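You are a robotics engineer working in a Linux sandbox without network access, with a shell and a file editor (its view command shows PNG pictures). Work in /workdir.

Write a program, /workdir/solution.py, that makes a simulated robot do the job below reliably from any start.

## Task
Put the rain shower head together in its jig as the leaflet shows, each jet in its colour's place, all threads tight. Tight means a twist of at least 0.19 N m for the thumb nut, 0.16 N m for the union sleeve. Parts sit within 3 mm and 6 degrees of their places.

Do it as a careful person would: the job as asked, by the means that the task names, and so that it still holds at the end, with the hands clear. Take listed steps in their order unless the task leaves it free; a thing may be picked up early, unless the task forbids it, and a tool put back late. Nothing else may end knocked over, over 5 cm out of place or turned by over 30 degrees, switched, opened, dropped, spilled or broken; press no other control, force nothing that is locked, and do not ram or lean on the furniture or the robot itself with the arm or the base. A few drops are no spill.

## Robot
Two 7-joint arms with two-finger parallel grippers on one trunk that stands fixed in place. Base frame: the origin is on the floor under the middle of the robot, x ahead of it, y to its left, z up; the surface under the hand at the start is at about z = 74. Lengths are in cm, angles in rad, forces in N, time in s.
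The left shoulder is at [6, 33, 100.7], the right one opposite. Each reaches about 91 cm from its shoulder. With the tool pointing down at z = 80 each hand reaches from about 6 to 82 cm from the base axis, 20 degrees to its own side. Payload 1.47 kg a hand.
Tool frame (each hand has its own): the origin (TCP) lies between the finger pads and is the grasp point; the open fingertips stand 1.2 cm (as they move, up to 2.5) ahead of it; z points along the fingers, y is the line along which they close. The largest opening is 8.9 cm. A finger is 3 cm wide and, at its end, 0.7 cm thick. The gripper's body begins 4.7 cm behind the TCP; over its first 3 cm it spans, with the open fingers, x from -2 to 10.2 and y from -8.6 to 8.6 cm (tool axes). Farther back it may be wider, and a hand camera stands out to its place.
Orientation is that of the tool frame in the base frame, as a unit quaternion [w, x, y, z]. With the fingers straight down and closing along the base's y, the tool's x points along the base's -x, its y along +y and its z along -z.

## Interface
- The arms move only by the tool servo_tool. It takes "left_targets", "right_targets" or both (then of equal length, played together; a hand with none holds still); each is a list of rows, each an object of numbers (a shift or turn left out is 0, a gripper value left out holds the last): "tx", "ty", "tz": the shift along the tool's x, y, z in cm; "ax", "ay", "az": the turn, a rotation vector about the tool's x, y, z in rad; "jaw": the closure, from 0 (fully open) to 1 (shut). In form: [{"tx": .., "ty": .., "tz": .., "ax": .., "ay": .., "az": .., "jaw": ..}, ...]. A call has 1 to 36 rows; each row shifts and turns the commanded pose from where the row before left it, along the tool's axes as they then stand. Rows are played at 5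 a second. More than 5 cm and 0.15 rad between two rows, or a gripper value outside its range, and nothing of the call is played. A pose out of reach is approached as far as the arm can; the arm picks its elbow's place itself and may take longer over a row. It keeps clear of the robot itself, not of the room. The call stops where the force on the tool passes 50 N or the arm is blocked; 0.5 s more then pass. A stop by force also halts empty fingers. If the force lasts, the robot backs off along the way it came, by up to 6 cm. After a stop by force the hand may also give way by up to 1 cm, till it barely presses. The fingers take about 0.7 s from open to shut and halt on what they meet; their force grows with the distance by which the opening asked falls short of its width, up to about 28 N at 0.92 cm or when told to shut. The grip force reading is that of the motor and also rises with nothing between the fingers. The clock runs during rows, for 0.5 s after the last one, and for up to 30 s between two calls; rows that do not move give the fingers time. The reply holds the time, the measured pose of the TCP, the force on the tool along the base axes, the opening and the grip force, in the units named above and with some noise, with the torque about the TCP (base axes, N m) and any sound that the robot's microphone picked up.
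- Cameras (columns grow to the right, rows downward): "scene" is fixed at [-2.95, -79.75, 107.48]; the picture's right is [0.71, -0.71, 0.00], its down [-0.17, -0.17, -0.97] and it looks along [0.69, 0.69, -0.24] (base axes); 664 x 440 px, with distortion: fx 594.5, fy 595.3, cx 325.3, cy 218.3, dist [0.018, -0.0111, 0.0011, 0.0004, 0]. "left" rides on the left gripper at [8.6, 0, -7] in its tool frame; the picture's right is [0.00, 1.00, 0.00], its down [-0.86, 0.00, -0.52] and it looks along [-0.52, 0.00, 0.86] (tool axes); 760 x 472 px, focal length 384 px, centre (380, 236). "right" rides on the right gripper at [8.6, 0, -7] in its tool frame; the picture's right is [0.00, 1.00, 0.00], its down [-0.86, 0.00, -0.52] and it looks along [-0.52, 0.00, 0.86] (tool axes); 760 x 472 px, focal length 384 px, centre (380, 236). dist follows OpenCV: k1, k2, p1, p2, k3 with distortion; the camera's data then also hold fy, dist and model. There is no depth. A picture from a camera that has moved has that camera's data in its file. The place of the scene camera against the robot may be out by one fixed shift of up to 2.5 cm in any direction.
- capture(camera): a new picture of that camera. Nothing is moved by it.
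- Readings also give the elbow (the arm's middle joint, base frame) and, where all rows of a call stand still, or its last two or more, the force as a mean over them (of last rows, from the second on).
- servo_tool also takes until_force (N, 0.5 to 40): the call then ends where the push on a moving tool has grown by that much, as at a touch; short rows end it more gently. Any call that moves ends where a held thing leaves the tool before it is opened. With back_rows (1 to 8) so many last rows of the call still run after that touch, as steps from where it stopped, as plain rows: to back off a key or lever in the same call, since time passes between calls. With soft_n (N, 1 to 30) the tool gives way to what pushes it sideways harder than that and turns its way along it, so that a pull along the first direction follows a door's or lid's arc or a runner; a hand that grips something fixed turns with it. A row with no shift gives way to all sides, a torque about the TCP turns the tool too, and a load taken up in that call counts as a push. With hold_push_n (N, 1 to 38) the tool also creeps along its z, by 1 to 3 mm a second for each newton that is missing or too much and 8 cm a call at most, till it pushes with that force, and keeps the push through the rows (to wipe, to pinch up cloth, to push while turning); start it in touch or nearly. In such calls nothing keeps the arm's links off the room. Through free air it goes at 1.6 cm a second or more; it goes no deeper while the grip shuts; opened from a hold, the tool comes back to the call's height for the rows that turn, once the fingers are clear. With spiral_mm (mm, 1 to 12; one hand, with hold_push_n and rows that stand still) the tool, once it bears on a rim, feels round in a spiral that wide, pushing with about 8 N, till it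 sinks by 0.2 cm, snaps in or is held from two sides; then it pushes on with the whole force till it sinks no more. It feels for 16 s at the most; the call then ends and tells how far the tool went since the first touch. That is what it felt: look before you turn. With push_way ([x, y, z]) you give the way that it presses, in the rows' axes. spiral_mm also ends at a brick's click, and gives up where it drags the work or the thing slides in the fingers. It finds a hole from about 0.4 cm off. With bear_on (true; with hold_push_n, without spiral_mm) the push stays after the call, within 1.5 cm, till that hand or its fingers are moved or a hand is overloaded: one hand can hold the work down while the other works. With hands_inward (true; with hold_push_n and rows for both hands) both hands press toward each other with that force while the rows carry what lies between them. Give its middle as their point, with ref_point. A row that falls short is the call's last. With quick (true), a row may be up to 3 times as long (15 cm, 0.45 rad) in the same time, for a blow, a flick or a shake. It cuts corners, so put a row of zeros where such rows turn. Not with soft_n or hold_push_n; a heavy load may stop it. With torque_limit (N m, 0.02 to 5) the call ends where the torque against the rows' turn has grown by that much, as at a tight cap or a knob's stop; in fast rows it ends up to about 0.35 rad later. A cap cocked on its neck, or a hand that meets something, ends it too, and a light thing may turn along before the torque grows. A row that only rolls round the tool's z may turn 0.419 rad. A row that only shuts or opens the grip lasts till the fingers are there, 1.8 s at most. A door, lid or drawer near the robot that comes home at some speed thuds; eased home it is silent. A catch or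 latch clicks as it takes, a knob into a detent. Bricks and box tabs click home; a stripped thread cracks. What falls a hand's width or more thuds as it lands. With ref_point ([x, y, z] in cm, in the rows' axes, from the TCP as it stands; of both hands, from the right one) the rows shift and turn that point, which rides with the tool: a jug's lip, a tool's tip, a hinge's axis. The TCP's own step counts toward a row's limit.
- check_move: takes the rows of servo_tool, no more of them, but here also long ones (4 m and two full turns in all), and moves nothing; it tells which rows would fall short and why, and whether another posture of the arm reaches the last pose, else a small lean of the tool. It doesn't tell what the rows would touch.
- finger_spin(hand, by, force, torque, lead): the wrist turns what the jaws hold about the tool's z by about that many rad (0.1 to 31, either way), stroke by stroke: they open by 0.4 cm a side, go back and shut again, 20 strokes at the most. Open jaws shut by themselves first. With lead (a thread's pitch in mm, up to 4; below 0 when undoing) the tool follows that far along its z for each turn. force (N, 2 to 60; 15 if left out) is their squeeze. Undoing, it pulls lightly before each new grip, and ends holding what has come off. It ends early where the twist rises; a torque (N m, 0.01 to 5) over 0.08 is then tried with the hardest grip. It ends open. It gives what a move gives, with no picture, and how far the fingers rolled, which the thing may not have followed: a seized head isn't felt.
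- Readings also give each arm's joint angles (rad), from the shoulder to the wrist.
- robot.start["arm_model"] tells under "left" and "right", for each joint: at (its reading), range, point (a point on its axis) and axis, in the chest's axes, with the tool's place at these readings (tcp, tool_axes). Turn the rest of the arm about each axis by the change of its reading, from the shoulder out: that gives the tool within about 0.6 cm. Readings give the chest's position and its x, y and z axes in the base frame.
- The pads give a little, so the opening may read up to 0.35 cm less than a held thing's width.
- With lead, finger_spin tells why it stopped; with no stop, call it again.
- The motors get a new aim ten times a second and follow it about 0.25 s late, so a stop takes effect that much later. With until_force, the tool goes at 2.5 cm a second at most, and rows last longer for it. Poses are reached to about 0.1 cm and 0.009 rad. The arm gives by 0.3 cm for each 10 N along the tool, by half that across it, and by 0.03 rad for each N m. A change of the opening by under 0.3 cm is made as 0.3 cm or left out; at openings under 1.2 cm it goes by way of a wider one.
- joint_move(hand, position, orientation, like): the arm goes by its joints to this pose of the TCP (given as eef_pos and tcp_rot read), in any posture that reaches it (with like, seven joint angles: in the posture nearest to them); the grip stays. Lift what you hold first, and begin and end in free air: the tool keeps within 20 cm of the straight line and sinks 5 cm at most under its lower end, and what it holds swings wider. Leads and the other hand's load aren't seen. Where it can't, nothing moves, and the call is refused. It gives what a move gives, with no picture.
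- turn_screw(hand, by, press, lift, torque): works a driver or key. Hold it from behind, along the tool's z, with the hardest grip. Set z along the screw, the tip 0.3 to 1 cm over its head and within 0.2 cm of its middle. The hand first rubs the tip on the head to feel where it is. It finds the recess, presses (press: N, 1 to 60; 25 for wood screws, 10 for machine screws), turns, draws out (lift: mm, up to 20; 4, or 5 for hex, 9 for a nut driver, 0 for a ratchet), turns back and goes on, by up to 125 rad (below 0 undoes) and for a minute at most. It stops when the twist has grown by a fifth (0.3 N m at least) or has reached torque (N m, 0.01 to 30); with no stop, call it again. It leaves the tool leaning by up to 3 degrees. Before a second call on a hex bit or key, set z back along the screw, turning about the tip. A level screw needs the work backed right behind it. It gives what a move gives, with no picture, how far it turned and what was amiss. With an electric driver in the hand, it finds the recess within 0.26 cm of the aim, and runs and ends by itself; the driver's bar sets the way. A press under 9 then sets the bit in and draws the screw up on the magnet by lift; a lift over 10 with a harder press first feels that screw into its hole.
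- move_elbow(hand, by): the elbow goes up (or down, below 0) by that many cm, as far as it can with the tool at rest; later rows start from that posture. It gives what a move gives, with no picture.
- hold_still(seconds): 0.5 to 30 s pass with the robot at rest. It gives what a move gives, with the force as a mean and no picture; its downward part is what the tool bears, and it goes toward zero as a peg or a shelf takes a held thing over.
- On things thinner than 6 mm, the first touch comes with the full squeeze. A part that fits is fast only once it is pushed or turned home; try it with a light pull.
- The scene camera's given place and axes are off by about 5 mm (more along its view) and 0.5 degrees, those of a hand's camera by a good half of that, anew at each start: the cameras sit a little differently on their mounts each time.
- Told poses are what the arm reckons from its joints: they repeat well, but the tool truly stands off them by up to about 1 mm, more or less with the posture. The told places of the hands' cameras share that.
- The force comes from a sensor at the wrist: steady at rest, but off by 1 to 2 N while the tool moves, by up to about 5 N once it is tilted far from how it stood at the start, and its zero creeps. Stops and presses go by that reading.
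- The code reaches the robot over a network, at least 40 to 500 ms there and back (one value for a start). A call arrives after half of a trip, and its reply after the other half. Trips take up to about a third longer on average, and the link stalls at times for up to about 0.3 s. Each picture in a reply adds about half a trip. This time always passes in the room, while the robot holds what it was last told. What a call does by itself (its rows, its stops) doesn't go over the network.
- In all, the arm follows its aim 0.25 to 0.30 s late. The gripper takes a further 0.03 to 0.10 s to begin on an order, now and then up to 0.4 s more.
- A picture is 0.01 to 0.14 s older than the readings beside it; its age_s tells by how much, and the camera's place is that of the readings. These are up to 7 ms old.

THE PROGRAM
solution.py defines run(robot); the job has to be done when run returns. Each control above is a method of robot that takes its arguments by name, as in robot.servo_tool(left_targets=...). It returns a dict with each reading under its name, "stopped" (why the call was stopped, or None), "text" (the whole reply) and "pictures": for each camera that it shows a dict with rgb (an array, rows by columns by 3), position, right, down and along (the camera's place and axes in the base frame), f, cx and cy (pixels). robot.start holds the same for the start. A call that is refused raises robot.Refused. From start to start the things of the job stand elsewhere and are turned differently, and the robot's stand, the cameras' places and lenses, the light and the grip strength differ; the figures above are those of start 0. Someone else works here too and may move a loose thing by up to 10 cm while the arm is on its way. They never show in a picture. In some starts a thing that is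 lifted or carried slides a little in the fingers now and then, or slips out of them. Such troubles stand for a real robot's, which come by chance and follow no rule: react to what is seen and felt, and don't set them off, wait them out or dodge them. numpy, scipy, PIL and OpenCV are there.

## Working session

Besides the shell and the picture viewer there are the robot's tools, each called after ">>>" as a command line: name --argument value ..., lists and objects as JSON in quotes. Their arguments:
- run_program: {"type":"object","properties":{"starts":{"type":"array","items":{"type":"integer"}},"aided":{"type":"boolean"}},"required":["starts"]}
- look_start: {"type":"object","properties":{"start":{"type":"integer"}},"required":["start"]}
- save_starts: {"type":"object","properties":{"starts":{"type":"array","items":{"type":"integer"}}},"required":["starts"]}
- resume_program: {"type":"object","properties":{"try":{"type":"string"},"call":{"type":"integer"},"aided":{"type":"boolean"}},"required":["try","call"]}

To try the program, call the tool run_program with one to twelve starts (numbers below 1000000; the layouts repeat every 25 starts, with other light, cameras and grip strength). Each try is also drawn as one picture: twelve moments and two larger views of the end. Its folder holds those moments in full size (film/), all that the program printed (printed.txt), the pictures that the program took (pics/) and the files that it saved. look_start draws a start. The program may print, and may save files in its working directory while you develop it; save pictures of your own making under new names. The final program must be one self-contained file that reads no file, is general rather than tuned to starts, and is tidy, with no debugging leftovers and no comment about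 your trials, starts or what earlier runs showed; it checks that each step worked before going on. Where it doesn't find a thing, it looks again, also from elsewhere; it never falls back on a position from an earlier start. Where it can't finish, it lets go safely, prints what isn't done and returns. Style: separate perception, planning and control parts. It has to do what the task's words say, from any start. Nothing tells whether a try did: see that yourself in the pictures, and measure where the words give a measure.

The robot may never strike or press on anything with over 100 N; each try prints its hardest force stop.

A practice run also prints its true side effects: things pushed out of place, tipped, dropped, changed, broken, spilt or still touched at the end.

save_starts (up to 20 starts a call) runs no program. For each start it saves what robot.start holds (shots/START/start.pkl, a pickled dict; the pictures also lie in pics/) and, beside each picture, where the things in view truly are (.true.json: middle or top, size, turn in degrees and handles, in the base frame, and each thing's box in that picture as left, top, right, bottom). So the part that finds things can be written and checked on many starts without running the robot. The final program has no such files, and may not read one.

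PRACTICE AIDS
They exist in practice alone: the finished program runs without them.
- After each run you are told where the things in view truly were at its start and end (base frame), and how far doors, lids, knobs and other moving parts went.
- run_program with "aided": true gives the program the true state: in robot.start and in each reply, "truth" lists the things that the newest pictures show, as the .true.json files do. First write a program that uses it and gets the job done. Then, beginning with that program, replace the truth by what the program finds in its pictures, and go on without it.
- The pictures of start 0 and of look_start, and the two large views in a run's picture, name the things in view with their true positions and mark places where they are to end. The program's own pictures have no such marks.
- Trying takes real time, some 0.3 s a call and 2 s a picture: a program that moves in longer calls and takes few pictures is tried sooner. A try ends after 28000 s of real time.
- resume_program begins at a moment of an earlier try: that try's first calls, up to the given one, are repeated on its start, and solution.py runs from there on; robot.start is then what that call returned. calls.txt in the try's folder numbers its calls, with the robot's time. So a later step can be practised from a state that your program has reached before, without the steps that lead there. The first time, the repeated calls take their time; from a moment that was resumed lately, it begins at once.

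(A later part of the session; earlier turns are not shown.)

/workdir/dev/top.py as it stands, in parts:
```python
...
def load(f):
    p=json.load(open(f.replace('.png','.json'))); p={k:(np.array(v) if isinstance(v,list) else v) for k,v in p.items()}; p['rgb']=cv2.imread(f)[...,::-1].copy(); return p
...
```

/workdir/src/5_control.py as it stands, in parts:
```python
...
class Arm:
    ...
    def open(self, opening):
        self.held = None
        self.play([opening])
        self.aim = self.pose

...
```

```bash
cd /workdir && cat src/4_planning.py
```

```text
# =============================================================================
# Planning
# =============================================================================

FINGERS_DOWN = np.diag([1.0, -1.0, -1.0])
WRIST_TO_TCP, WRIST_OFFSET, ARM_REACH = 24.7, 7.6, 63.3
YAW_RANGE = 145 * DEG       # of the wrist, either way from the direction in which the arm points
LEAST_LEAN = -31 * DEG      # beyond it the camera no longer looks down
HAND_BALLS = np.array([[0, -3, -8.5, 3.5], [0, 3, -8.5, 3.5], [0, 0, -13, 5], [0, 0, -19, 5], [0, 0, -25, 5.5],
                       [5, 0, -9.5, 2], [8.6, -2, -7.6, 2.9], [8.6, 2, -7.6, 2.9]])
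GRIP_MARGIN, RELEASE_MARGIN = 1.5, 0.9      # of the opening over a part's width
LOOK_HEIGHT = 5.0
FREE_SPEED, CARRY_SPEED = 4.8, 3.2          # cm a row
TURN_SPEED, ROLL_SPEED = 0.14, 0.41         # rad a row
TRAVEL_LEVEL = TABLE_Z + BALL_JOINT.height + 0.4   # nothing loose on the table is as high
CHANCE = np.random.default_rng(0)


@dataclass
class Thread:
    torque: float           # from which it is tight
    length: float           # how far it draws its part in
    lead: float             # the same for one turn

    def angle(self, length):
        return 2 * np.pi * length / self.lead


@dataclass(eq=False)
class Seat:
    """The place of one part in the shower head."""
    shape: object
    foot: np.ndarray        # in the face plate's frame
    entry: float            # how far it sinks from the first possible touch
    thread: Thread = None
    part: Thing = None      # that has been fitted
    tight: bool = False
    rounds: int = 0         # in which its thread has been pulled tight
    attempts: int = 0

    @property
    def done(self):
        return self.part is not None and (self.tight or self.thread is None)

    def pose(self, scene):
        return scene.plate @ Pose(self.foot)

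    def holds(self, scene, thing, slack=1.0):
        """Whether the thing is of the right kind and sits in this seat."""
        off = self.pose(scene).inverse() @ thing.pose
        tilt, rise = (15 * DEG, 0.35) if self.thread else (5 * DEG, 0.25) if self.shape in KIT else (1 * DEG, 0.17)
        return (thing.shape is self.shape and np.hypot(*off.p[:2]) < 0.7 and off.tilt < slack * tilt
                and -1 < off.p[2] < slack * rise)


def leaflet_steps():
    """The seats in the order of the leaflet; like parts go in from left to right."""
    spigot_top = RIM_HEIGHT + COVER.height + SPIGOT.height
    limiter = spigot_top - 0.7
    ball = limiter + LIMITER.height - 0.55
    pipe_top, sleeve = ball + BALL_JOINT.height, spigot_top - 0.35
    jets = sorted(zip(JET_FOR_HOLE, HOLES), key=lambda pair: -pair[1][1])
    studs = sorted(STUD_FEET, key=lambda foot: -foot[1])
    return ([Seat(shape, hole - 0.55 * UP, 0.55) for shape, hole in jets]
            + [Seat(SEAL, 0 * UP, STUD.height), Seat(COVER, RIM_HEIGHT * UP, STUD.height - RIM_HEIGHT)]
            + [Seat(NUT, foot + (STUD.height - 0.55) * UP, 0.55, Thread(0.19, 0.55, 0.08)) for foot in studs]
            + [Seat(LIMITER, limiter * UP, 0.7), Seat(BALL_JOINT, ball * UP, 0.55),
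               Seat(SLEEVE, sleeve * UP, pipe_top - sleeve, Thread(0.16, 0.45, 0.15)),
               Seat(FILTER, (pipe_top - 1.03) * UP, 1.03)])


def hand_rotation(yaw, lean, roll=0.0):
    """The tool's axes with the camera toward yaw and the fingers leaning that way from straight down."""
    return Rotation.from_euler("ZYX", [yaw, -lean, roll]).as_matrix() @ FINGERS_DOWN


def hand_angles(pose, shoulder):
    """Yaw, lean and roll of a tool pose; the yaw runs on through the wrist's whole range."""
    yaw, pitch, roll = Rotation.from_matrix(pose.R @ FINGERS_DOWN).as_euler("ZYX")
    outward = bearing(pose.p - shoulder)
    return np.array([outward + wrap(yaw - outward), -pitch, roll])


def between(start, goal, shoulder, shares):
    """Tool poses on the way from start to goal that keep the wrist within its range."""
    a, b = hand_angles(start, shoulder), hand_angles(goal, shoulder)
    return [Pose(start.p + share * (goal.p - start.p), hand_rotation(*(a + share * (b - a)))) for share in shares]


def reach_cost(shoulder, pose, strain=0.0):
    """0 where the arm holds the tool pose with ease, infinite where it can't. A strain of 1 uses up the reserves."""
    joint = pose.p - WRIST_TO_TCP * pose.axis - shoulder
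    wrist = joint - WRIST_OFFSET * unit(joint - (joint @ pose.axis) * pose.axis)
    twist = abs(wrap(pose.yaw - bearing(pose.p - shoulder)))
    lowest = shoulder[2] + joint[2] - WRIST_OFFSET * np.sin(pose.tilt)
    if (np.linalg.norm(wrist) > ARM_REACH + 0.7 * strain or np.hypot(*wrist[:2]) < 14 - 4 * strain
            or twist > YAW_RANGE + 15 * DEG * strain or lowest < TABLE_Z + 7):
        return np.inf
    crossing = max(0, -pose.p[1] * np.sign(shoulder[1]))
    return 1.5 * ramp(np.linalg.norm(wrist), ARM_REACH - 4, ARM_REACH) ** 2 + (twist / YAW_RANGE) ** 2 + crossing / 40


def hand_balls(opening):
    """Points with radii, in the tool frame, that cover the underside of the hand."""
    finger = [(x, y, 0) for x in (-1.5, -0.75, 0, 0.75, 1.5) for y in (0, 0.7)]
    finger += [(x, y, back) for x in (-1.5, 1.5) for y in (0, 0.7) for back in (1, 2, 3)]
    finger += [(x, 1.35, back) for x in (-0.6, 0.6) for back in (0.8, 2, 3.2)]
    finger += [(x, y, back) for x in (-1.9, 0, 1.9) for y, back in ((0, 4.1), (1.4, 4.2), (2.8, 5.8), (4.2, 7.5))]
    x, y, back = np.array(finger).T
    return np.vstack([np.column_stack([x, side * (opening / 2 + y), fingertip(opening) - back, 0 * x])
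                      for side in (-1, 1)] + [HAND_BALLS])


def part_balls(held):
    """The same for the underside of a held part."""
    shape = held.shape
    if shape in KIT:
        points = [circle(r, z) for r, *ends in shape.sections for z in ends]
    else:
        points = [square(half, 0)[::2] for half in ((shape.half, 6, 4, 2) if shape is COVER else (shape.half,))]
    return np.insert(held.pose(np.vstack(points)[:, :3]), 3, 0, axis=1)


class Room:
    """The free space round the things of a scene."""

    def __init__(self, scene, without=()):
        self.scene, self.blocks = scene, scene.blocks(without)

    def clearance(self, pose, balls):
        """The least gap of the balls at pose. Heights are well known, so gaps in height count fourfold."""
        points, radii = pose(balls[:, :3]), balls[:, 3:]
        near = self.blocks[plan_distance(pose.p[None], self.blocks)[0] < 20]
        over = 4 * (points[:, 2:] - radii - near[:, 6])
        gaps = np.maximum(plan_distance(points, near) - radii, over)
        return min(gaps.min(initial=np.inf), 4 * (points[:, 2:] - radii - TABLE_Z).min(),
                   (self.scene.leaflet_distance(points) - 1.3 * radii[:, 0]).min())

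    def cost(self, shoulder, pose, balls):
        """How awkward it is to bring the hand down to pose; infinite where it can't be done."""
        cost = max(reach_cost(shoulder, pose), reach_cost(shoulder, pose.raised(8)))
        if cost == np.inf or hand_angles(pose, shoulder)[1] < LEAST_LEAN:
            return np.inf
        gap = self.clearance(pose, balls)
        cost += 3 * sum(np.linalg.norm(pose.p - other.p) < 3 and np.linalg.norm(pose.R - other.R) < 0.3
                        for other in self.scene.tried)
        return cost + 2.5 * ramp(gap, 0.8, 0.15) ** 2 + self.scene.variety * CHANCE.random() if gap > 0.15 else np.inf

    def lift_clear(self, pose, balls):
        while self.clearance(pose.raised(-0.6), balls) < 0.8:
            pose = pose.raised(0.5)
        return pose

    def route(self, shoulder, start, goal, balls):
        """The corners of a low way from start to goal that passes over everything, or None."""
        ends = [pose.raised(max(0, TRAVEL_LEVEL - (pose(balls[:, :3])[:, 2] - balls[:, 3]).min())) for pose in (start, goal)]
        lowest = min(end.p[2] for end in ends)
        ways = sorted(itertools.product(np.arange(0, 26, 1.0), (0, 10, 20)), key=lambda way: way[0] + 0.7 * way[1])
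        for rise, retreat in ways:
            tops = [end.raised(max(0, lowest + rise - end.p[2])) for end in ends]
            way = [tops[0], *(top.shifted([-retreat, 0, 0]) for top in tops if retreat), tops[1]]
            if all(self._passable(shoulder, a, b, balls) for a, b in zip(way, way[1:])):
                return way + [goal]
        return None

    def _passable(self, shoulder, start, goal, balls):
        swing = abs(hand_angles(start, shoulder) - hand_angles(goal, shoulder)).sum()
        steps = int(np.linalg.norm(goal.p - start.p) / 1.5 + swing / 0.15) + 2
        return all(reach_cost(shoulder, pose, 1.0) < np.inf and self.clearance(pose.raised(-1.0), balls) > 1.2
                   for pose in between(start, goal, shoulder, np.linspace(0, 1, steps)))


def pinch(point, under, rotation, width):
    """The tool pose that takes point between the pads, their lowest corner this far under it."""
    lean = np.arcsin(rotation[2, 0])
    sin, cos = abs(np.sin(lean)) + 1e-9, np.cos(lean)
    inset = np.clip((under - 0.15 * cos) / sin, 0.25, 1.5 - 0.6 * ramp(abs(lean), 0, 25 * DEG))
    depth = min((under - inset * sin) / cos, 1.0)
    return Pose(point - rotation @ [np.sign(lean) * (inset - 1.5), 0, fingertip(width) - depth], rotation)


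@dataclass
class Move:
    """A way to take a part with one arm and put it somewhere."""
    cost: float
    arm: object
    pick: Pose
    place: Pose
    width: float


YAWS = np.arange(-180, 180, 15) * DEG


def pinch_points(thing, floor):
    """Yields the points at which a round part can be pinched, how far under each the pads reach, and the width there."""
    shape, pose, hold = thing.shape, thing.pose, thing.shape.hold
    if pose.tilt < 35 * DEG:
        yield pose(hold.pinch * UP), hold.pinch - hold.lowest, hold.width
        return
    for radius, z0, z1 in shape.sections:
        point = pose(UP * (hold.pinch if z0 < hold.pinch < z1 else (z0 + z1) / 2))
        wider = [pose(z * UP)[2] + np.sqrt(r ** 2 - radius ** 2) * np.sin(pose.tilt)
                 for r, *ends in shape.sections if r > radius for z in ends]
        free = point[2] - max([floor, *wider]) - 0.17
        if free > 0.12:
            yield from ((point, under, 2 * radius) for under in set(np.clip([0.35, 1.1], 0, max(free, 0.2))))


def grips(thing, floor, leans):
    """Yields the tool poses in which the thing can be gripped, each with the width between the pads and a cost."""
    shape, pose, hold = thing.shape, thing.pose, thing.shape.hold
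    if shape in KIT:
        yaws = YAWS + (0 if thing.upright else bearing(pose.axis))
        for (point, under, width), yaw, lean in itertools.product(pinch_points(thing, floor), yaws, leans):
            skew = abs(pose.axis @ heading(yaw + 90 * DEG))
            if skew * max(shape.height, 2) < 1.05:
                yield pinch(point, under, hand_rotation(yaw, lean), width), width, 8 * skew + 1.1 - under
        return
    places = [(0 * UP, yaw) for yaw in YAWS]
    if shape is SEAL:
        places = [(SEAL_WALL * heading(wall), wall + side) for wall in YAWS[::6] for side in (-90 * DEG, 90 * DEG)]
    for (point, yaw), lean in itertools.product(places, leans):
        tool = pinch(point + hold.pinch * UP, hold.pinch - hold.lowest, hand_rotation(yaw, lean), hold.width)
        yield pose @ tool, hold.width, 0


def as_held(thing, tool):
    """The thing in the frame of a tool that grips it: the pads turn its axis into their plane."""
    pose = tool.inverse() @ thing.pose
    squaring = unit(np.cross([0, 1, 0], pose.axis)) * np.arcsin(pose.axis[1])
    return Thing(thing.shape, pose.turned(squaring, [0, 0, 2.0]))


def set_down(held, middle, yaw, tilt=0.0):
    """The tool pose, its camera toward yaw, that has the held part's middle at middle and its top
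    leaning that way by tilt."""
    up = held.pose.axis
    sideways = unit(np.array([0, -1.0, 0]) + up[1] * up)
    R = turn(yaw * UP) @ turn([0, tilt, 0]) @ np.array([np.cross(sideways, up), sideways, up])
    return Pose(middle - R @ held.middle, R)


def seated_poses(held, goal):
    """The tool poses that have the held part at goal, or turned there in a way that makes no difference."""
    if held.shape in KIT:
        return [set_down(held, goal(held.shape.middle), yaw) for yaw in YAWS]
    return [goal.turned(quarter * 90 * DEG * UP, goal.p) @ held.pose.inverse() for quarter in range(4)]


def aligned(held, tool, goal):
    """The tool pose next to tool that has the held part at goal."""
    if held.shape in KIT:
        return set_down(held, goal(held.shape.middle), bearing(np.cross(UP, tool.R[:, 1])))
    return max(seated_poses(held, goal), key=lambda pose: np.trace(pose.R.T @ tool.R))


def hook_poses(held, place):
    """The way in for the seal frame, which shrinks in a grip: tipped, its far wall goes
    down behind the far studs, is drawn against them, and is laid level round all four."""
    seal = place @ held.pose
    across = place.R[:, 1] * np.sign(place.R[:, 1] @ (seal.p - place.p))
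    wall = seal.p - SEAL_WALL * across
    tipped = place.turned(7 * DEG * np.cross(UP, across), wall)
    over = STUD.height + 0.35
    return [tipped.raised(over + 2.5).shifted(3.5 * across), tipped.raised(over).shifted(3.5 * across),
            tipped.raised(over), place.raised(1.3)]


def pick_options(room, arms, thing, leans):
    """Yields cost, arm, tool pose, width and the part as held, for each way to pick the thing up."""
    for (pose, width, cost), arm in itertools.product(grips(thing, room.scene.floor_at(thing.middle), leans), arms):
        cost += room.cost(arm.shoulder, pose, hand_balls(width + GRIP_MARGIN))
        if cost < np.inf:
            yield cost, arm, pose, width, as_held(thing, pose)


def cheapest_picks(room, arms, thing, leans):
    """Of the picks that leave the part alike in the same hand, the cheapest."""
    picks = {}
    for option in sorted(pick_options(room, arms, thing, leans), key=lambda option: option[0]):
        _, arm, _, _, held = option
        attitude = held.pose.axis if thing.shape in KIT else held.pose.R.ravel()
        picks.setdefault((arm, *np.round(attitude * 20 + 0.25)), option)
    return list(picks.values())


def plan_fitting(scene, arms, thing, seat):
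    """The best move that takes the thing straight to its seat, or None."""
    room, moves = Room(scene, [thing]), []
    righting = thing.shape in (BALL_JOINT, FILTER) and thing.pose.tilt > 35 * DEG
    if not (righting or thing.upright):
        return None
    leans = np.array([-28, -20, -10, 0] if righting else [0, 10, 20, 28, 36]) * DEG
    for cost, arm, pick, width, held in cheapest_picks(room, arms, thing, leans):
        balls = hand_balls(width + RELEASE_MARGIN)
        for place in seated_poses(held, seat.pose(scene)):
            if thing.shape is SEAL and room.clearance(hook_poses(held, place)[1], part_balls(held)) < 0.2:
                continue
            total = cost + room.cost(arm.shoulder, place, balls) + abs(np.pi - place.tilt) / (30 * DEG)
            moves.append(Move(total, arm, pick, place, width))
    return cheapest(moves)


def cheapest(moves):
    return min((move for move in moves if move.cost < np.inf), key=lambda move: move.cost, default=None)


def free_spots(room, shape, near):
    """A few bare places on the table with room for the shape, turned one way or another, the handiest first."""
    scene = room.scene
    size = shape.height / 2 + 2.5 if shape in KIT else shape.half + 1.2
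    cells = xyz(MAP_X, MAP_Y, TABLE_Z)[::3, ::3][scene.inland[::3, ::3] > size + (3 if shape in KIT else 1)]
    gap = np.minimum(plan_distance(cells, room.blocks).min(1), scene.leaflet_distance(cells) - 3) - size
    cost = np.linalg.norm(cells[:, :2] - near[:2], axis=1) - 4 * np.minimum(gap, 4)
    cost += 3 * np.maximum(0, np.hypot(cells[:, 0], abs(cells[:, 1]) - 33) - 75)
    chosen = []
    for cell in cells[gap > 0][np.argsort(cost[gap > 0])]:
        if len(chosen) < 6 and all(flat_distance(cell, other) > 9 for other in chosen):
            chosen.append(cell)
    return chosen


def release_cost(shape, tilt):
    """How unwelcome it is to let a part go on the table at this tilt: least where it falls on its foot."""
    if shape not in KIT or tilt <= shape.steady:
        return 4 * tilt
    rest = min((*shape.rests, np.pi), key=lambda rest: abs(rest - tilt))
    return 3 + 3 * rest + 8 * abs(tilt - rest)


def plan_release(room, picks, spots):
    """The best move that begins with one of the picks and leaves the part at one of the spots, or None."""
    options = [(pick[0] + release_cost(pick[4].shape, abs(tilt)) + 0.4 * rank, pick, spot, tilt)
               for pick in picks for rank, spot in enumerate(spots)
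               for tilt in (np.arange(-180, 180, 4) * DEG if pick[4].shape in KIT else [0.0])
               if set_down(pick[4], spot, 0, tilt).tilt > 120 * DEG]
    moves = [Move(np.inf, *[None] * 4)]
    for cost, (_, arm, pick, width, held), spot, tilt in sorted(options, key=lambda option: option[0]):
        if cost > min(move.cost for move in moves):
            break
        depth = held.shape.depth(abs(tilt)) if held.shape in KIT else held.shape.middle[2]
        for yaw in YAWS[::2]:
            place = set_down(held, spot + depth * UP, yaw, tilt)
            toward_robot = max(0, -np.sin(tilt) * np.cos(yaw))
            more = room.cost(arm.shoulder, place, hand_balls(width + GRIP_MARGIN)) + toward_robot
            if held.shape not in KIT and room.clearance(place.raised(0.3), part_balls(held)) < 0.8:
                continue
            moves.append(Move(cost + more, arm, pick, place, width))
        moves = [min(moves, key=lambda move: move.cost)]
    return cheapest(moves)


def plan_put_down(scene, arm):
    """The best move that leaves the held part on the table, or None."""
    room = Room(scene)
    spots = free_spots(room, arm.held.shape, np.array([52, arm.pose.p[1] + 15 * arm.sign]))
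    return plan_release(room, [(0, arm, arm.pose, arm.opening, arm.held)], spots)


def plan_regrip(scene, arms, thing, seat):
    """The best move that leaves the thing on the table in a handier place or attitude, or None."""
    room = Room(scene, [thing])
    spots = free_spots(room, thing.shape, np.array([52, 0.5 * seat.pose(scene).p[1] + 0.6 * thing.middle[1]]))
    picks = cheapest_picks(room, arms, thing, np.array([-28, -15, 0, 15, 30, 42, 54]) * DEG)
    return plan_release(room, [(cost + np.pi - pose.tilt, arm, pose, *rest) for cost, arm, pose, *rest in picks], spots)


def plan_nudge(scene, arms, thing, seat):
    """The best push with shut fingers, or None: one that makes the seal frame drop off
    the rim into its seat, or one that brings a small part to where there is more room."""
    room, others = Room(scene), Room(scene, [thing])
    if thing.shape in KIT:
        ways, half = heading(YAWS[::2]), max(thing.shape.radius, thing.shape.height / 2)
    else:
        downhill = bearing(thing.pose.axis)
        ways, half = [heading(downhill - wrap(downhill - seat.pose(scene).yaw, 90 * DEG))], thing.shape.half
    moves = []
    for way, arm, yaw, lean, rise in itertools.product(ways, arms, YAWS[::6], (0, 15 * DEG, 30 * DEG), (0.2, 0.8)):
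        start = pinch(thing.middle - (half + 2.2) * way + rise * UP, 0.3, hand_rotation(bearing(way) + yaw, lean), 0)
        end = start.shifted(3.5 * way)
        gain = min(others.clearance(Pose(thing.middle + 2 * way), np.zeros((1, 4))), 3)
        if thing.shape in KIT:
            gain -= 2 * sum(others.clearance(start.shifted(step * way), hand_balls(0)) < 0.1 for step in (1, 2, 3))
        cost = room.cost(arm.shoulder, start, hand_balls(0)) + reach_cost(arm.shoulder, end) + lean + rise - gain
        moves.append(Move(cost, arm, start, end, 0))
    return cheapest(moves)


@dataclass
class Stroke:
    """How an arm turns a threaded part: from the first yaw, clockwise, to the last."""
    merit: float
    arm: object
    lean: float
    first: float
    last: float

    def pose(self, thing, yaw):
        """The tool pose at this yaw; it sinks a little along the stroke, as the thread does."""
        hold = thing.shape.hold
        point = thing.pose.p + (hold.pinch + 0.3 - 0.013 * (self.first - yaw)) * UP
        return pinch(point, hold.pinch - hold.lowest, hand_rotation(yaw, self.lean), hold.width)

    def arc(self, thing, start, end):
        """Tool poses, a row apart, from one yaw to another."""
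        count = int(abs(end - start) / (TURN_SPEED if self.lean else ROLL_SPEED)) + 2
        return [self.pose(thing, yaw) for yaw in np.linspace(start, end, count)]


def plan_stroke(scene, arms, thing):
    """The stroke that turns the thing fast and with ease, or None."""
    room = Room(scene, [other for other in scene.built if other.shape in KIT and flat_distance(other.middle, thing.middle) < 1])
    balls, strokes = hand_balls(thing.shape.hold.width + RELEASE_MARGIN), []
    for arm, lean in itertools.product(arms, np.array([0, 12, 20, 28, 36, 44]) * DEG):
        yaws = bearing(thing.pose.p - arm.shoulder) + np.arange(140, -141, -10) * DEG * (0.5 if lean else 1)
        poses = [Stroke(0, arm, lean, yaw, yaw).pose(thing, yaw) for yaw in yaws]
        usable = [reach_cost(arm.shoulder, pose.shifted(1.5 * unit(pose.p - arm.shoulder))) < np.inf
                  and room.clearance(pose, balls) > 0.5 for pose in poses]
        for ok, run in itertools.groupby(zip(usable, yaws), key=lambda pair: pair[0]):
            run = [yaw for _, yaw in run]
            sweep = run[0] - run[-1]
            if ok and sweep > 25 * DEG:
                pace = sweep / (5 + sweep * (3 if lean else 1))
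                ease = 1 - 0.7 * lean - flat_distance(arm.shoulder, thing.pose.p) / 400
                strokes.append(Stroke(pace * ease, arm, lean, run[0], run[-1]))
    return max(strokes, key=lambda stroke: stroke.merit, default=None)


def sighting(tool, point, height=0.0):
    """The tool pose, shifted level, from which the camera shows point in its middle column,
    this far (in focal lengths) over the picture's middle."""
    camera = tool @ CAMERA_IN_TOOL
    ray = camera.R @ [0, -height, 1]
    return tool.shifted(point - camera.p - ray * (point[2] - camera.p[2]) / ray[2])


def viewpoints(scene, arm, point, height, count):
    """Up to count tool poses, this high over point, that show it aslant from sides as different as can be."""
    room, balls = Room(scene), hand_balls(0)
    poses = [sighting(Pose(point + height * UP, hand_rotation(yaw, lean * DEG)), point, 0.15)
             for yaw in YAWS[::2] for lean in (-18, 0, 15, 30, 45)]
    options = [(room.cost(arm.shoulder, pose, balls), pose) for pose in poses if room.clearance(pose, balls) > 1.5]
    options = [(cost, pose, unit(pose(CAMERA_IN_TOOL.p) - point)) for cost, pose in options if cost < np.inf]
    chosen = []
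    while options and len(chosen) < count:
        def worth(option):
            spread = [np.linalg.norm(option[2] - other[2]) + 0.3 * abs(wrap(option[1].yaw - other[1].yaw))
                      + 0.6 * abs(option[1].R[2, 0] - other[1].R[2, 0])
                      for other in chosen]
            return min(spread, default=0) + 0.5 * np.hypot(*option[2][:2]) - 0.3 * option[0]
        chosen.append(options.pop(int(np.argmax([worth(option) for option in options]))))
    return sorted((pose for _, pose, _ in chosen), key=lambda pose: hand_angles(pose, arm.shoulder)[0])
```

```bash
cd /workdir && cat src/9_dev.py; cat build.sh; cat dev/ev.py
```

```text
# ---------------- development wrapper ----------------
import sys, time, pickle, traceback
np.set_printoptions(precision=2, suppress=True, linewidth=200)
class Dev: call=0; t=0; truth=[]; crops=[]; fits=[]; quiet=False; job=None
def _f(v): return '['+' '.join(f'{x:.2f}' for x in np.ravel(v))+']'
def _who():
    return '/'.join([f.name for f in traceback.extract_stack() if f.name in vars(Job) and f.name not in('run','bring','follow_route','run_down','look_round')][-2:])
class Spy:
    def __init__(s, robot): s.r=robot; s.start=robot.start; s.Refused=robot.Refused
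    def __getattr__(s, name):
        def call(**kw):
            r=getattr(s.r,name)(**kw); Dev.call+=1; Dev.t=r.get('t',Dev.t); Dev.truth=r.get('truth',Dev.truth)
            if name!='capture':
                h=kw.get('hand') or ('left' if 'left_targets' in kw else 'right'); rows=kw.get(h+'_targets',[])
                a=[a for a in Dev.job.arms if a.side==h][0]; a.read(r)
                o={k:v for k,v in kw.items() if not k.endswith('targets') and k not in('push_way','like','orientation')}
                print(f'  #{Dev.call} {Dev.t} {_who()} {h[0]} n{len(rows)}',o or '',_f(a.pose.p),np.round(hand_angles(a.pose,a.shoulder)[:2]/DEG).astype(int),'F',a.force,'Tz',a.torque[2],'w',a.opening,r[h+'_gripper_force'],'J',a.joints.round(1),('STOP '+r['stopped'].split('): ')[-1][:48]) if r['stopped'] else '',('HEARD '+str(r['heard'])) if r.get('heard') else '',[l[:150] for l in r['text'].split('\n') if 'short' in l] or '')
            return r
        return call
def _crop(view,shape,pose,label,size=200):
    c=pose(shape.middle); u=view.project(c); d=view.pose.inverse()(c)[2]
    s=size/2/((3.0 if isinstance(shape,Round) else 12)*384/d)
    M=np.array([[s,0,size/2-s*u[0]],[0,s,size/2-s*u[1]]])
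    im=(255*(cv2.warpAffine(view.rgb[...,::-1].copy(),M,(size,size)).clip(0,255)/255)**0.7).astype(np.uint8)
    for q in view.outline(shape,pose)[1]@M[:,:2].T+M[:,2]:
        if 0<=q[0]<size-1 and 0<=q[1]<size-1: im[int(q[1]):int(q[1])+2,int(q[0]):int(q[0])+2]=(255,0,255)
    im=im[::-1,::-1].copy(); cv2.putText(im,label,(2,12),0,0.42,(0,0,0),3); cv2.putText(im,label,(2,12),0,0.42,(0,255,255)); return im
def _true(shape,pose):
    c=pose(shape.middle); T=[t for t in Dev.truth if t['name']==shape.name]
    if not T: return ''
    t=min(T,key=lambda t:np.linalg.norm(t['centre']-c)); return f"TRUE-est {_f(t['centre']-c)} tilt {t['tilt']} yaw {t['yaw']}" if np.linalg.norm(t['centre']-c)<25 else ''
def _note(tag,th,views,old=None):
    if views and ('pick' in tag or 'check_hold' in tag):
        for t in Dev.truth:
            if t['name']==th.shape.name and np.linalg.norm(t['centre']-th.middle)<3: tag+=' inhand'+_f(views[0].tool.inverse()(np.array(t['centre'])))
    print(f' SEE #{Dev.call} {tag} {th.shape.name} {_f(th.pose.p)} tilt {th.pose.tilt/DEG:.1f} yaw {th.pose.yaw/DEG:.1f} score {th.score:.2f}',('d '+_f(th.pose.p-old.p)) if old else '',_true(th.shape,th.pose))
    if views: Dev.crops.append((Dev.call,tag,th.shape.name,cv2.imencode('.jpg',_crop(views[-1],th.shape,th.pose,f'{Dev.call} {tag.split(" ")[0][-10:]} {th.score:.2f}'),[1,92])[1]))
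_settle=settle
def settle(shape,pose,views,*a,**k):
    th=_settle(shape,pose,views,*a,**k)
    if not Dev.quiet:
        _note(_who(),th,views,pose); Dev.fits.append((Dev.call,_who(),shape.name,pose.p,pose.R,th.pose.p,th.pose.R,[v.tag for v in views],a))
    return th
_fh=find_held
def find_held(held,view):
    th=_fh(held,view); _note('slid',Thing(th.shape,view.tool@th.pose,th.score),[view],view.tool@held.pose); return th
_vinit=View.__init__
def _vi(s,picture,camera,opening):
    _vinit(s,picture,camera,opening); s.tag=(Dev.call,[a.side for a in Dev.job.arms if a.camera is camera][0],opening); Dev.views.append((s.tag,Dev.truth))
View.__init__=_vi; Dev.views=[]; Dev.stocks=[]
def _spy_scene(name):
    old_f=getattr(Scene,name)
    def f(s,*a):
        views=a[-1]; old=list(s.loose); t=time.process_time(); Dev.quiet=True
        arg=None if len(a)<2 else a[0].name if name=='leads' else (a[0].shape.name,a[0].pose.p,a[0].pose.R)
        Dev.stocks.append((Dev.call,[v.tag for v in views],s.plate.p,s.plate.R,s.leaflet.p,s.leaflet.R,list(s.clutter),[[(x.shape.name,x.pose.p,x.pose.R) for x in l] for l in(s.loose,s.built)],name,arg))
        r=old_f(s,*a); Dev.quiet=False; cpu=round(time.process_time()-t,1)
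        if name=='take_stock':
            for th in s.loose: _note('stock',th,best_views(views,th.middle)[:1])
            print(' STOCK missing',[(k.name,s.missing(k)) for k in(*KIT,SEAL,COVER) if s.missing(k)],'cpu',cpu)
        elif name=='leads': print(f' LEADS #{Dev.call} k{len(Dev.stocks)-1}',[(_f(x.middle),round(x.pose.tilt/DEG),round(x.score,2)) for x in r[:4]],'cpu',cpu,'true',[(t['centre'],t['tilt']) for t in Dev.truth if t['name']==a[0].name])
        else:
            found=r; r=best(r) if r else None
            _note('identify' if r else 'NOTFOUND',r or a[0],views)
            tr=_true(a[0].shape,(r or a[0]).pose).split('yaw')[0].replace('TRUE-est','T')
            print(f'ID k{len(Dev.stocks)-1}',a[0].shape.name,(f'z{r.middle[2]:.1f} t{r.pose.tilt/DEG:.0f} s{r.score:.2f}' if r else 'none'),tr); return found
        return r
    setattr(Scene,name,f)
for _n in('take_stock','leads','identify'): _spy_scene(_n)
_choose=Job.choose
def _ch(s,seat):
    t=time.process_time(); th,m,pl=_choose(s,seat)
    print(' PLAN' if pl is plan_fitting and th.upright else 'PLAN',pl.__name__[5:],m.arm.side[0],*[np.round(hand_angles(p,m.arm.shoulder)[:2]/DEG).astype(int) for p in(m.pick,m.place)],f'c{m.cost:.1f}'); return th,m,pl
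Job.choose=_ch
_jinit=Job.__init__
def _ji(s,robot): _jinit(s,robot); Dev.job=s; experiment(s)
Job.__init__=_ji
def experiment(job): pass
_run=run
def run(robot):
    out=sys.stdout; sys.stdout=open('log.txt','w',buffering=1); t=time.time()
    try: _run(Spy(robot))
    except Exception: traceback.print_exc(file=sys.stdout); print('CRASH',file=out)
    finally:
        print('real',time.time()-t,'cpu',time.process_time())
        pickle.dump(dict(crops=Dev.crops,fits=Dev.fits,views=Dev.views,stocks=Dev.stocks,cams={a.side:(a.camera.mount,a.camera.offset) for a in Dev.job.arms}),open('dev.pkl','wb'))
        print('left',len(Dev.job.to_do),'real',int(time.time()-t),file=out)
_rd=Job.run_down
def _run_down(s,*a):
    r=_rd(s,*a); print('turned',round(r[0],1),r[1]); return r
Job.run_down=_run_down
_wr=Job.wrench; _tw=Arm.twist
def _twist(s,axis): v=_tw(s,axis); Dev.tw.append((v,s.opening)); return v
Arm.twist=_twist; Dev.tw=[]
def _wrench(*a):
    Dev.tw=[]; r=_wr(*a); z=Dev.tw[-1][0]; b=[v-z for v,_ in Dev.tw[1:-1]] or [0]
    print(' BORE',f'{max(max(b[-6:]),0):.2f}',r[1],f'{r[0]:.2f}',' '.join(f'{(v-z)*100:.0f}/{w*100%100:.0f}' for v,w in Dev.tw[:-1])); return r
Job.wrench=staticmethod(_wrench)
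_if=Job.is_fast
def _is_fast(*a):
    Dev.tw=[]; r=_if(*a); z=Dev.tw[0][0]
    print(' BACK',r,' '.join(f'{(z-v)*100:.0f}/{w*100%100:.0f}' for v,w in Dev.tw[1:])); return r
Job.is_fast=staticmethod(_is_fast)
def _guard(name):
    f=getattr(Job,name)
    def g(s,*a):
        try: return f(s,*a)
        except (Trouble,s.robot.Refused): raise
        except Exception as e:
            print(' '+traceback.format_exc().replace('\n','\n ')); Dev.bugs+=1
            if Dev.bugs>4: raise
            raise Trouble('BUG '+repr(e))
    setattr(Job,name,g)
Dev.bugs=0; _guard('bring'); _guard('tighten')
#!/bin/bash
# usage: build.sh [dev [experiment.py]]
cd /workdir; cat src/[1-8]_*.py > solution.py
[ -n "$1" ] && cat src/9_dev.py >> solution.py
[ -n "$2" ] && cat src/$2 >> solution.py
python3 -c "import solution" && wc -l solution.py
import sys,glob,re
AB=dict([('thumb nut','nut'),('ball joint','ball'),('union sleeve','slv'),('flow limiter','lim'),('inlet filter','flt'),('back cover','cov'),('seal frame','seal'),(' jet',''),("the fingers don't get hold of it",'NOHOLD'),('it has slid in the fingers','slid'),('it slipped out of the ','SLIP '),(' hand',''),('it is no longer where it was','moved')])
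for d in sorted(glob.glob('/workdir/runs/'+sys.argv[1]+'*')):
    out=[];n=0;fit=0;oor=0;bore=[]
    for l in open(d+'/log.txt'):
        l=l.rstrip(); m=re.search(r'#(\d+)',l); n=m.group(1) if m else n
        oor+='out of reach' in l
        if l.startswith(' BORE') and float(l[6:10])>0.1: bore.append(l[7:10])
        if l.startswith(' BACK'): bore.append('ok' if 'True' in l else 'LOOSE')
        if l.endswith('fitted'): fit+=1; continue
        if not l or l[0]==' ' or l.startswith('real'): continue
        for a,b in AB.items(): l=l.replace(a,b)
        m=re.match(r'ID (k\d+) (\w+) z(\S+) t(\d+) s(\S+)(?: T \[(.*)\] tilt (\d+))?',l)
        if m:
            bad=''
            if m.group(6):
                e=[float(x) for x in m.group(6).split()]; e[2]-=1.28*(m.group(2)=='cov')
                if (max(map(abs,e[:2]))>0.9 and m.group(2)!='nut') or (max(map(abs,e[:2]))<0.9 and (abs(e[2])>0.2 or abs(int(m.group(7))-int(m.group(4)))>6)): bad=f' BAD{e}t{m.group(7)}'
            out.append(f'({m.group(1)} z{m.group(3)[1:]} t{m.group(4)} {m.group(5)[1:]}{bad})'); continue
        m=re.match(r'ID (k\d+) (\w+) none',l)
        if m: out.append(f'({m.group(1)} none)'); continue
        if l.startswith('PLAN'): out.append(re.sub(r'\s+',' ',l[5:]).replace('fitting','fit').replace('regrip','rg').replace('[ ','[').replace('] [','>').split(' c')[0]); continue
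        if l.startswith('turned'): out.append('T'+l[7:9]+str(bore).replace("'",'').replace(', ',' ')); bore=[]; continue
        out.append(f'#{n} '+re.sub(r'DROP at.*','DROP',l)[:90].replace(':',''))
    print('==',d[-3:].strip('t'),fit,'fitted',f'oor{oor}' if oor else '',' '.join(out))
```

```bash
cd /workdir && grep -l "BUG\|Traceback" runs/02[4-9]*/log.txt; grep -ho "HEARD.*" runs/029*/log.txt | cut -c1-60 | sort | uniq -c | sort -rn | head; python3 - <<'E'
import pickle,glob
for d in sorted(glob.glob('/workdir/runs/029*')):
    D=pickle.load(open(d+'/dev.pkl','rb'))
    tr=D['views'][-1][1]
    print(d[-3:],[(t['name'][:6],t['tilt']) for t in tr if t['name'] not in ('fittings block',)])
E
awk 'length>120{print FILENAME":"FNR": "length}' src/[1-6]*.py; python3 -m pyflakes --version 2>/dev/null; ls shots/1; python3 -c "
import json;d=json.load(open('/workdir/shots/1/pics/000_scene.true.json'));print(type(d));print(json.dumps(d)[:900])"
```

```text
107 [('rain j', 0), ('mist j', 0), ('rain j', 0), ('mist j', 0), ('massag', 0), ('mist j', 0), ('rain j', 0), ('mist j', 0), ('rain j', 0), ('seal f', 0), ('back c', 0), ('flow l', 0), ('ball j', 0), ('inlet ', 0), ('thumb ', 0), ('thumb ', 0)]
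141 [('rain j', 0), ('mist j', 0), ('rain j', 0), ('mist j', 0), ('massag', 0), ('mist j', 0), ('rain j', 0), ('mist j', 0), ('rain j', 0), ('seal f', 0), ('back c', 0), ('flow l', 0), ('ball j', 0), ('inlet ', 0), ('thumb ', 0), ('thumb ', 0)]
206 [('rain j', 0), ('mist j', 0), ('rain j', 0), ('mist j', 0), ('massag', 0), ('mist j', 0), ('rain j', 0), ('mist j', 0), ('rain j', 0), ('seal f', 0), ('back c', 0), ('flow l', 0), ('ball j', 0), ('inlet ', 0), ('thumb ', 0), ('thumb ', 0)]
208 [('rain j', 0), ('mist j', 0), ('rain j', 0), ('mist j', 0), ('massag', 0), ('mist j', 0), ('rain j', 0), ('mist j', 0), ('rain j', 0), ('seal f', 0), ('back c', 0), ('flow l', 0), ('ball j', 0), ('inlet ', 0), ('thumb ', 0), ('thumb ', 0)]
211 [('rain j', 0), ('mist j', 0), ('rain j', 0), ('mist j', 0), ('massag', 0), ('mist j', 0), ('rain j', 0), ('mist j', 0), ('rain j', 0), ('seal f', 0), ('back c', 0), ('flow l', 0), ('ball j', 0), ('inlet ', 0), ('thumb ', 0), ('thumb ', 0)]
213 [('rain j', 0), ('mist j', 0), ('rain j', 0), ('mist j', 0), ('massag', 0), ('mist j', 0), ('rain j', 0), ('mist j', 0), ('rain j', 0), ('seal f', 0), ('back c', 0), ('flow l', 0), ('ball j', 0), ('inlet ', 0), ('thumb ', 0), ('thumb ', 0)]
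214 [('rain j', 0), ('mist j', 0), ('rain j', 0), ('mist j', 0), ('massag', 0), ('mist j', 0), ('rain j', 0), ('mist j', 0), ('rain j', 0), ('seal f', 0), ('back c', 0), ('flow l', 0), ('ball j', 0), ('inlet ', 0), ('thumb ', 0), ('thumb ', 0)]
215 [('rain j', 0), ('mist j', 0), ('rain j', 0), ('mist j', 0), ('massag', 0), ('mist j', 0), ('rain j', 0), ('mist j', 0), ('rain j', 0), ('seal f', 0), ('back c', 0), ('flow l', 0), ('ball j', 0), ('inlet ', 0), ('thumb ', 0), ('thumb ', 0)]
217 [('rain j', 0), ('mist j', 0), ('rain j', 0), ('mist j', 0), ('massag', 0), ('mist j', 0), ('rain j', 0), ('mist j', 0), ('rain j', 0), ('seal f', 0), ('back c', 0), ('flow l', 0), ('ball j', 0), ('inlet ', 0), ('thumb ', 0), ('thumb ', 0)]
218 [('rain j', 0), ('mist j', 0), ('rain j', 0), ('mist j', 0), ('massag', 0), ('mist j', 0), ('rain j', 0), ('mist j', 0), ('rain j', 0), ('seal f', 0), ('back c', 0), ('flow l', 0), ('ball j', 0), ('inlet ', 0), ('thumb ', 0), ('thumb ', 0)]
src/1_models.py:249: 124
src/2_perception.py:240: 122
src/2_perception.py:250: 122
src/4_planning.py:158: 125
src/4_planning.py:198: 121
src/4_planning.py:415: 128
src/5_control.py:53: 123
pics
start.pkl
<class 'dict'>
{"time_s": 0.0, "things": [{"name": "rain jet", "centre": [74.2, 5.6, 75.0], "size": [2.9, 2.9, 2.0], "yaw": -93.0, "tilt": 0, "foot_top_z": [74.0, 76.0], "box": [317, 209, 330, 220]}, {"name": "mist jet", "centre": [54.8, 30.8, 75.0], "size": [2.9, 2.9, 2.0], "yaw": 106.0, "tilt": 0, "foot_top_z": [74.0, 76.0], "box": [187, 198, 200, 209]}, {"name": "rain jet", "centre": [44.8, -39.4, 75.0], "size": [2.9, 2.9, 2.0], "yaw": -173.0, "tilt": 0, "foot_top_z": [74.0, 76.0], "box": [358, 343, 379, 364]}, {"name": "mist jet", "centre": [45.7, 10.8, 75.0], "size": [2.9, 2.9, 2.0], "yaw": -46.0, "tilt":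 0, "foot_top_z": [74.0, 76.0], "box": [190, 231, 205, 244]}, {"name": "massage jet", "centre": [52.4, 23.3, 75.0], "size": [2.9, 2.9, 2.0], "yaw": 102.0, "tilt": 0, "foot_top_z": [74.0, 76.0], "box": [191, 209, 205, 220]}, {"name": "mist jet", "centre": [52.3, -14.0, 75.0], "size": [2.9, 2.9, 2.0
```

```bash
cd /workdir && grep -lh "HEARD" runs/*/log.txt runs/*/printed.txt 2>/dev/null | head; grep -h "HEARD" runs/*/log.txt runs/*/printed.txt 2>/dev/null | sed 's/.*HEARD/HEARD/' | cut -c1-100 | sort | uniq -c | sort -rn | head -5; python3 -c "
import pickle;d=pickle.load(open('/workdir/shots/1/start.pkl','rb'));print(d.keys())"; ls runs/029_start208; tail -3 runs/029_start208/calls.txt | cut -c1-300; grep -il "thud\|crack\|click" runs/029*/calls.txt runs/026*/calls.txt| head -3
python3 - <<'E'
import pickle,glob,numpy as np
for d in sorted(glob.glob('/workdir/runs/029*')):
    D=pickle.load(open(d+'/dev.pkl','rb'))
    tr=D['views'][-1][1]
    c=np.array([t['centre'] for t in tr if t['name']=='back cover'][0])
    print(d[-3:],' '.join(f"{t['name'][:2]}({t['centre'][0]-c[0]:.1f},{t['centre'][1]-c[1]:.1f},{t['centre'][2]-70:.1f})" for t in tr[:14]))
E
```

```text
runs/020_start114/log.txt
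runs/021_start118/log.txt
runs/021_start123/log.txt
      4 HEARD thud 
      1 HEARD thud, thud 
dict_keys(['stopped', 'text', 't', 'left_eef_pos', 'left_tcp_rot', 'left_ft_force', 'left_torque', 'left_gripper_width', 'left_gripper_force', 'left_joint angles', 'left_elbow', 'right_eef_pos', 'right_tcp_rot', 'right_ft_force', 'right_torque', 'right_gripper_width', 'right_gripper_force', 'right_joint angles', 'right_elbow', 'chest position', 'chest axes', 'pictures', 'arm_model'])
calls.txt
dev.pkl
film
film.png
log.txt
pics
printed.txt
solution.py
1261 2119.4 s servo_tool
1262 2120.7 s servo_tool
1263 2124.3 s servo_tool
107 ra(-4.2,4.2,5.5) mi(-4.2,0.0,5.5) ra(-4.2,-4.3,5.5) mi(4.2,0.0,5.5) ma(-0.1,-0.1,5.5) mi(0.0,4.2,5.5) ra(4.1,4.2,5.5) mi(0.0,-4.2,5.5) ra(4.2,-4.3,5.5) se(0.0,-0.1,5.8) ba(0.0,0.0,7.5) fl(0.0,-0.1,9.4) ba(0.0,-0.1,12.0) in(0.1,0.0,14.3)
141 ra(4.2,-4.2,5.5) mi(0.0,-4.3,5.5) ra(-4.1,-4.3,5.5) mi(0.0,4.2,5.5) ma(0.0,-0.1,5.5) mi(-4.1,-0.1,5.5) ra(4.2,4.1,5.5) mi(4.2,-0.1,5.5) ra(-4.2,4.2,5.5) se(0.0,-0.1,5.8) ba(0.0,0.0,7.4) fl(0.1,0.0,9.3) ba(0.1,0.0,12.0) in(0.2,0.0,14.2)
206 ra(-4.1,4.3,5.5) mi(4.3,0.1,5.5) ra(4.3,-4.1,5.5) mi(0.1,-4.1,5.5) ma(0.1,0.1,5.5) mi(-4.1,0.0,5.5) ra(4.3,4.3,5.5) mi(0.1,4.2,5.5) ra(-4.1,-4.1,5.5) se(0.0,0.0,5.8) ba(0.0,0.0,7.4) fl(0.1,0.1,9.3) ba(0.2,0.1,12.0) in(0.1,0.1,14.2)
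208 ra(-4.1,4.2,5.5) mi(0.1,4.2,5.5) ra(4.2,-4.2,5.5) mi(0.0,-4.2,5.5) ma(0.0,0.0,5.5) mi(-4.1,0.0,5.5) ra(4.2,4.2,5.5) mi(4.2,0.0,5.5) ra(-4.2,-4.2,5.5) se(0.0,-0.1,5.8) ba(0.0,0.0,7.4) fl(0.0,0.1,9.3) ba(0.0,0.1,12.0) in(0.1,0.1,14.2)
211 ra(4.2,4.1,5.5) mi(0.0,4.2,5.5) ra(4.2,-4.1,5.5) mi(-4.1,0.2,5.5) ma(0.1,0.1,5.5) mi(0.1,-4.1,5.5) ra(-4.1,4.3,5.5) mi(4.2,0.0,5.5) ra(-4.1,-4.1,5.5) se(0.0,0.0,5.8) ba(0.0,0.0,7.4) fl(0.1,0.0,9.3) ba(0.1,0.1,12.0) in(0.1,0.1,14.2)
213 ra(4.3,-4.1,5.5) mi(4.2,0.0,5.5) ra(-4.1,4.2,5.5) mi(-4.1,0.1,5.5) ma(0.1,0.1,5.5) mi(0.0,-4.1,5.5) ra(4.3,4.2,5.5) mi(0.1,4.2,5.5) ra(-4.1,-4.1,5.5) se(0.0,0.1,5.8) ba(0.0,0.0,7.4) fl(0.0,0.1,9.3) ba(0.0,0.1,12.0) in(0.1,0.2,14.2)
214 ra(4.2,4.2,5.5) mi(0.0,4.2,5.5) ra(4.2,-4.2,5.5) mi(4.1,0.0,5.5) ma(0.0,0.0,5.5) mi(0.1,-4.1,5.5) ra(-4.2,4.2,5.5) mi(-4.2,0.0,5.5) ra(-4.2,-4.2,5.5) se(0.0,0.0,5.8) ba(0.0,0.0,7.4) fl(0.0,0.0,9.3) ba(0.0,0.0,12.0) in(0.0,0.0,14.2)
215 ra(-4.1,4.1,5.5) mi(0.0,4.1,5.5) ra(-4.2,-4.1,5.5) mi(-4.1,0.0,5.5) ma(0.1,0.0,5.5) mi(0.1,-4.3,5.5) ra(4.2,-4.2,5.5) mi(4.2,0.0,5.5) ra(4.2,4.2,5.5) se(0.0,0.0,5.8) ba(0.0,0.0,7.4) fl(0.0,0.0,9.3) ba(0.0,0.0,12.0) in(0.1,0.0,14.2)
217 ra(-4.2,4.2,5.5) mi(0.0,4.2,5.5) ra(-4.2,-4.1,5.5) mi(-4.2,0.1,5.5) ma(0.0,0.1,5.5) mi(0.0,-4.1,5.5) ra(4.2,4.2,5.5) mi(4.2,0.1,5.5) ra(4.2,-4.1,5.5) se(0.0,0.1,5.8) ba(0.0,0.0,7.4) fl(0.1,0.1,9.3) ba(0.1,0.1,12.0) in(0.2,0.1,14.2)
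218 ra(-4.1,4.2,5.5) mi(-4.1,0.0,5.5) ra(-4.1,-4.1,5.5) mi(0.1,-4.1,5.5) ma(0.1,0.0,5.5) mi(4.3,0.1,5.5) ra(4.2,4.3,5.5) mi(0.2,4.3,5.5) ra(4.3,-4.1,5.5) se(0.1,0.1,5.8) ba(0.0,0.0,7.4) fl(0.1,0.1,9.3) ba(0.2,0.1,12.0) in(0.1,0.1,14.2)
```

```bash
cd /workdir && python3 - <<'E'
import pickle,glob,numpy as np,re
rows=[]
for d in sorted(glob.glob('/workdir/runs/02[469]*')):
    D=pickle.load(open(d+'/dev.pkl','rb'))
    tr=D['views'][-1][1]
    g=lambda n:np.array([t['centre'] for t in tr if t['name']==n][0]) if any(t['name']==n for t in tr) else None
    if g('inlet filter') is None or g('inlet filter')[2]<84: continue
    c=g('back cover'); nom=np.array([np.round((c[0]-1.7)/5)*5+1.7,np.round((c[1]-2)/5)*5+2])
    L=[l for l in open(d+'/log.txt') if ' insert ' in l and 'hold_push_n' in l]
    ang=re.findall(r'\[ *(-?\d+) +(-?\d+)\] F',L[-1])[0]; arm=L[-1].split()[3]
    r=np.r_[[g(n)[:2]-nom for n in('back cover','flow limiter','ball joint','inlet filter')]].ravel(); rows.append(r)
    print(d[-3:],arm,ang,np.round(r,1),round(np.hypot(*r[-2:]),2))
print(np.mean(rows,0).round(3),np.std(rows,0).round(3))
E
```

```text
101 r ('15', '11') [0.1 0.2 0.2 0.1 0.2 0.1 0.2 0.2] 0.28
103 r ('30', '10') [0.1 0.  0.  0.  0.1 0.  0.1 0. ] 0.1
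105 r ('15', '10') [ 0.1 -0.1  0.2 -0.1  0.2 -0.1  0.3  0. ] 0.3
107 r ('30', '10') [-0.1  0.1  0.   0.1  0.   0.1  0.1  0.2] 0.22
116 r ('15', '21') [0.  0.  0.  0.  0.1 0.  0.2 0. ] 0.2
124 r ('30', '28') [-0.1  0.2  0.   0.1  0.   0.2  0.1  0.2] 0.22
141 r ('30', '20') [0.  0.  0.  0.  0.1 0.1 0.1 0. ] 0.1
166 r ('29', '40') [ 0.  -0.1  0.   0.   0.  -0.1  0.1 -0.1] 0.14
172 r ('30', '20') [0.  0.  0.1 0.  0.1 0.  0.2 0.1] 0.22
191 r ('15', '20') [0.  0.  0.1 0.  0.1 0.  0.2 0. ] 0.2
105 r ('15', '10') [0.2 0.  0.2 0.  0.3 0.  0.4 0. ] 0.4
107 r ('30', '10') [0.  0.1 0.  0.  0.  0.  0.1 0. ] 0.1
141 r ('15', '20') [0.  0.  0.1 0.  0.1 0.1 0.1 0. ] 0.1
200 r ('30', '10') [0.  0.  0.  0.  0.1 0.  0.1 0.1] 0.14
202 r ('30', '20') [0.1 0.  0.2 0.  0.2 0.  0.2 0.1] 0.22
204 r ('30', '10') [ 0.1 -0.1  0.2  0.   0.2  0.   0.3  0.1] 0.32
206 r ('60', '36') [0.1 0.  0.2 0.  0.2 0.  0.3 0. ] 0.3
208 r ('30', '10') [0.  0.  0.  0.  0.  0.1 0.1 0.1] 0.14
209 r ('0', '0') [0.  0.1 0.1 0.1 0.1 0.1 0.  0.1] 0.1
210 r ('30', '28') [ 0.   0.   0.1  0.   0.2 -0.1  0.1  0. ] 0.1
212 r ('45', '20') [0.  0.  0.1 0.  0.2 0.  0.2 0.1] 0.22
107 r ('30', '10') [ 0.   0.   0.  -0.1  0.  -0.1  0.1  0. ] 0.1
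141 r ('30', '21') [0.  0.  0.1 0.  0.1 0.  0.2 0. ] 0.2
206 r ('0', '36') [-0.1  0.   0.   0.1  0.1  0.1  0.   0.1] 0.1
208 r ('30', '11') [0.  0.  0.  0.1 0.  0.1 0.1 0.1] 0.14
211 r ('30', '11') [0.  0.  0.1 0.  0.1 0.1 0.1 0.1] 0.14
213 r ('15', '29') [ 0.  -0.1  0.   0.   0.   0.   0.1  0.1] 0.14
214 r ('30', '10') [ 0.  -0.1  0.  -0.1  0.  -0.1  0.  -0.1] 0.1
215 r ('30', '10') [0.  0.  0.  0.  0.  0.  0.1 0. ] 0.1
217 r ('30', '20') [ 0.  -0.1  0.1  0.   0.1  0.   0.2  0. ] 0.2
218 r ('45', '28') [-0.1  0.   0.   0.1  0.1  0.1  0.   0.1] 0.1
[0.013 0.003 0.068 0.013 0.097 0.023 0.142 0.052] [0.066 0.074 0.078 0.055 0.082 0.075 0.094 0.076]
```

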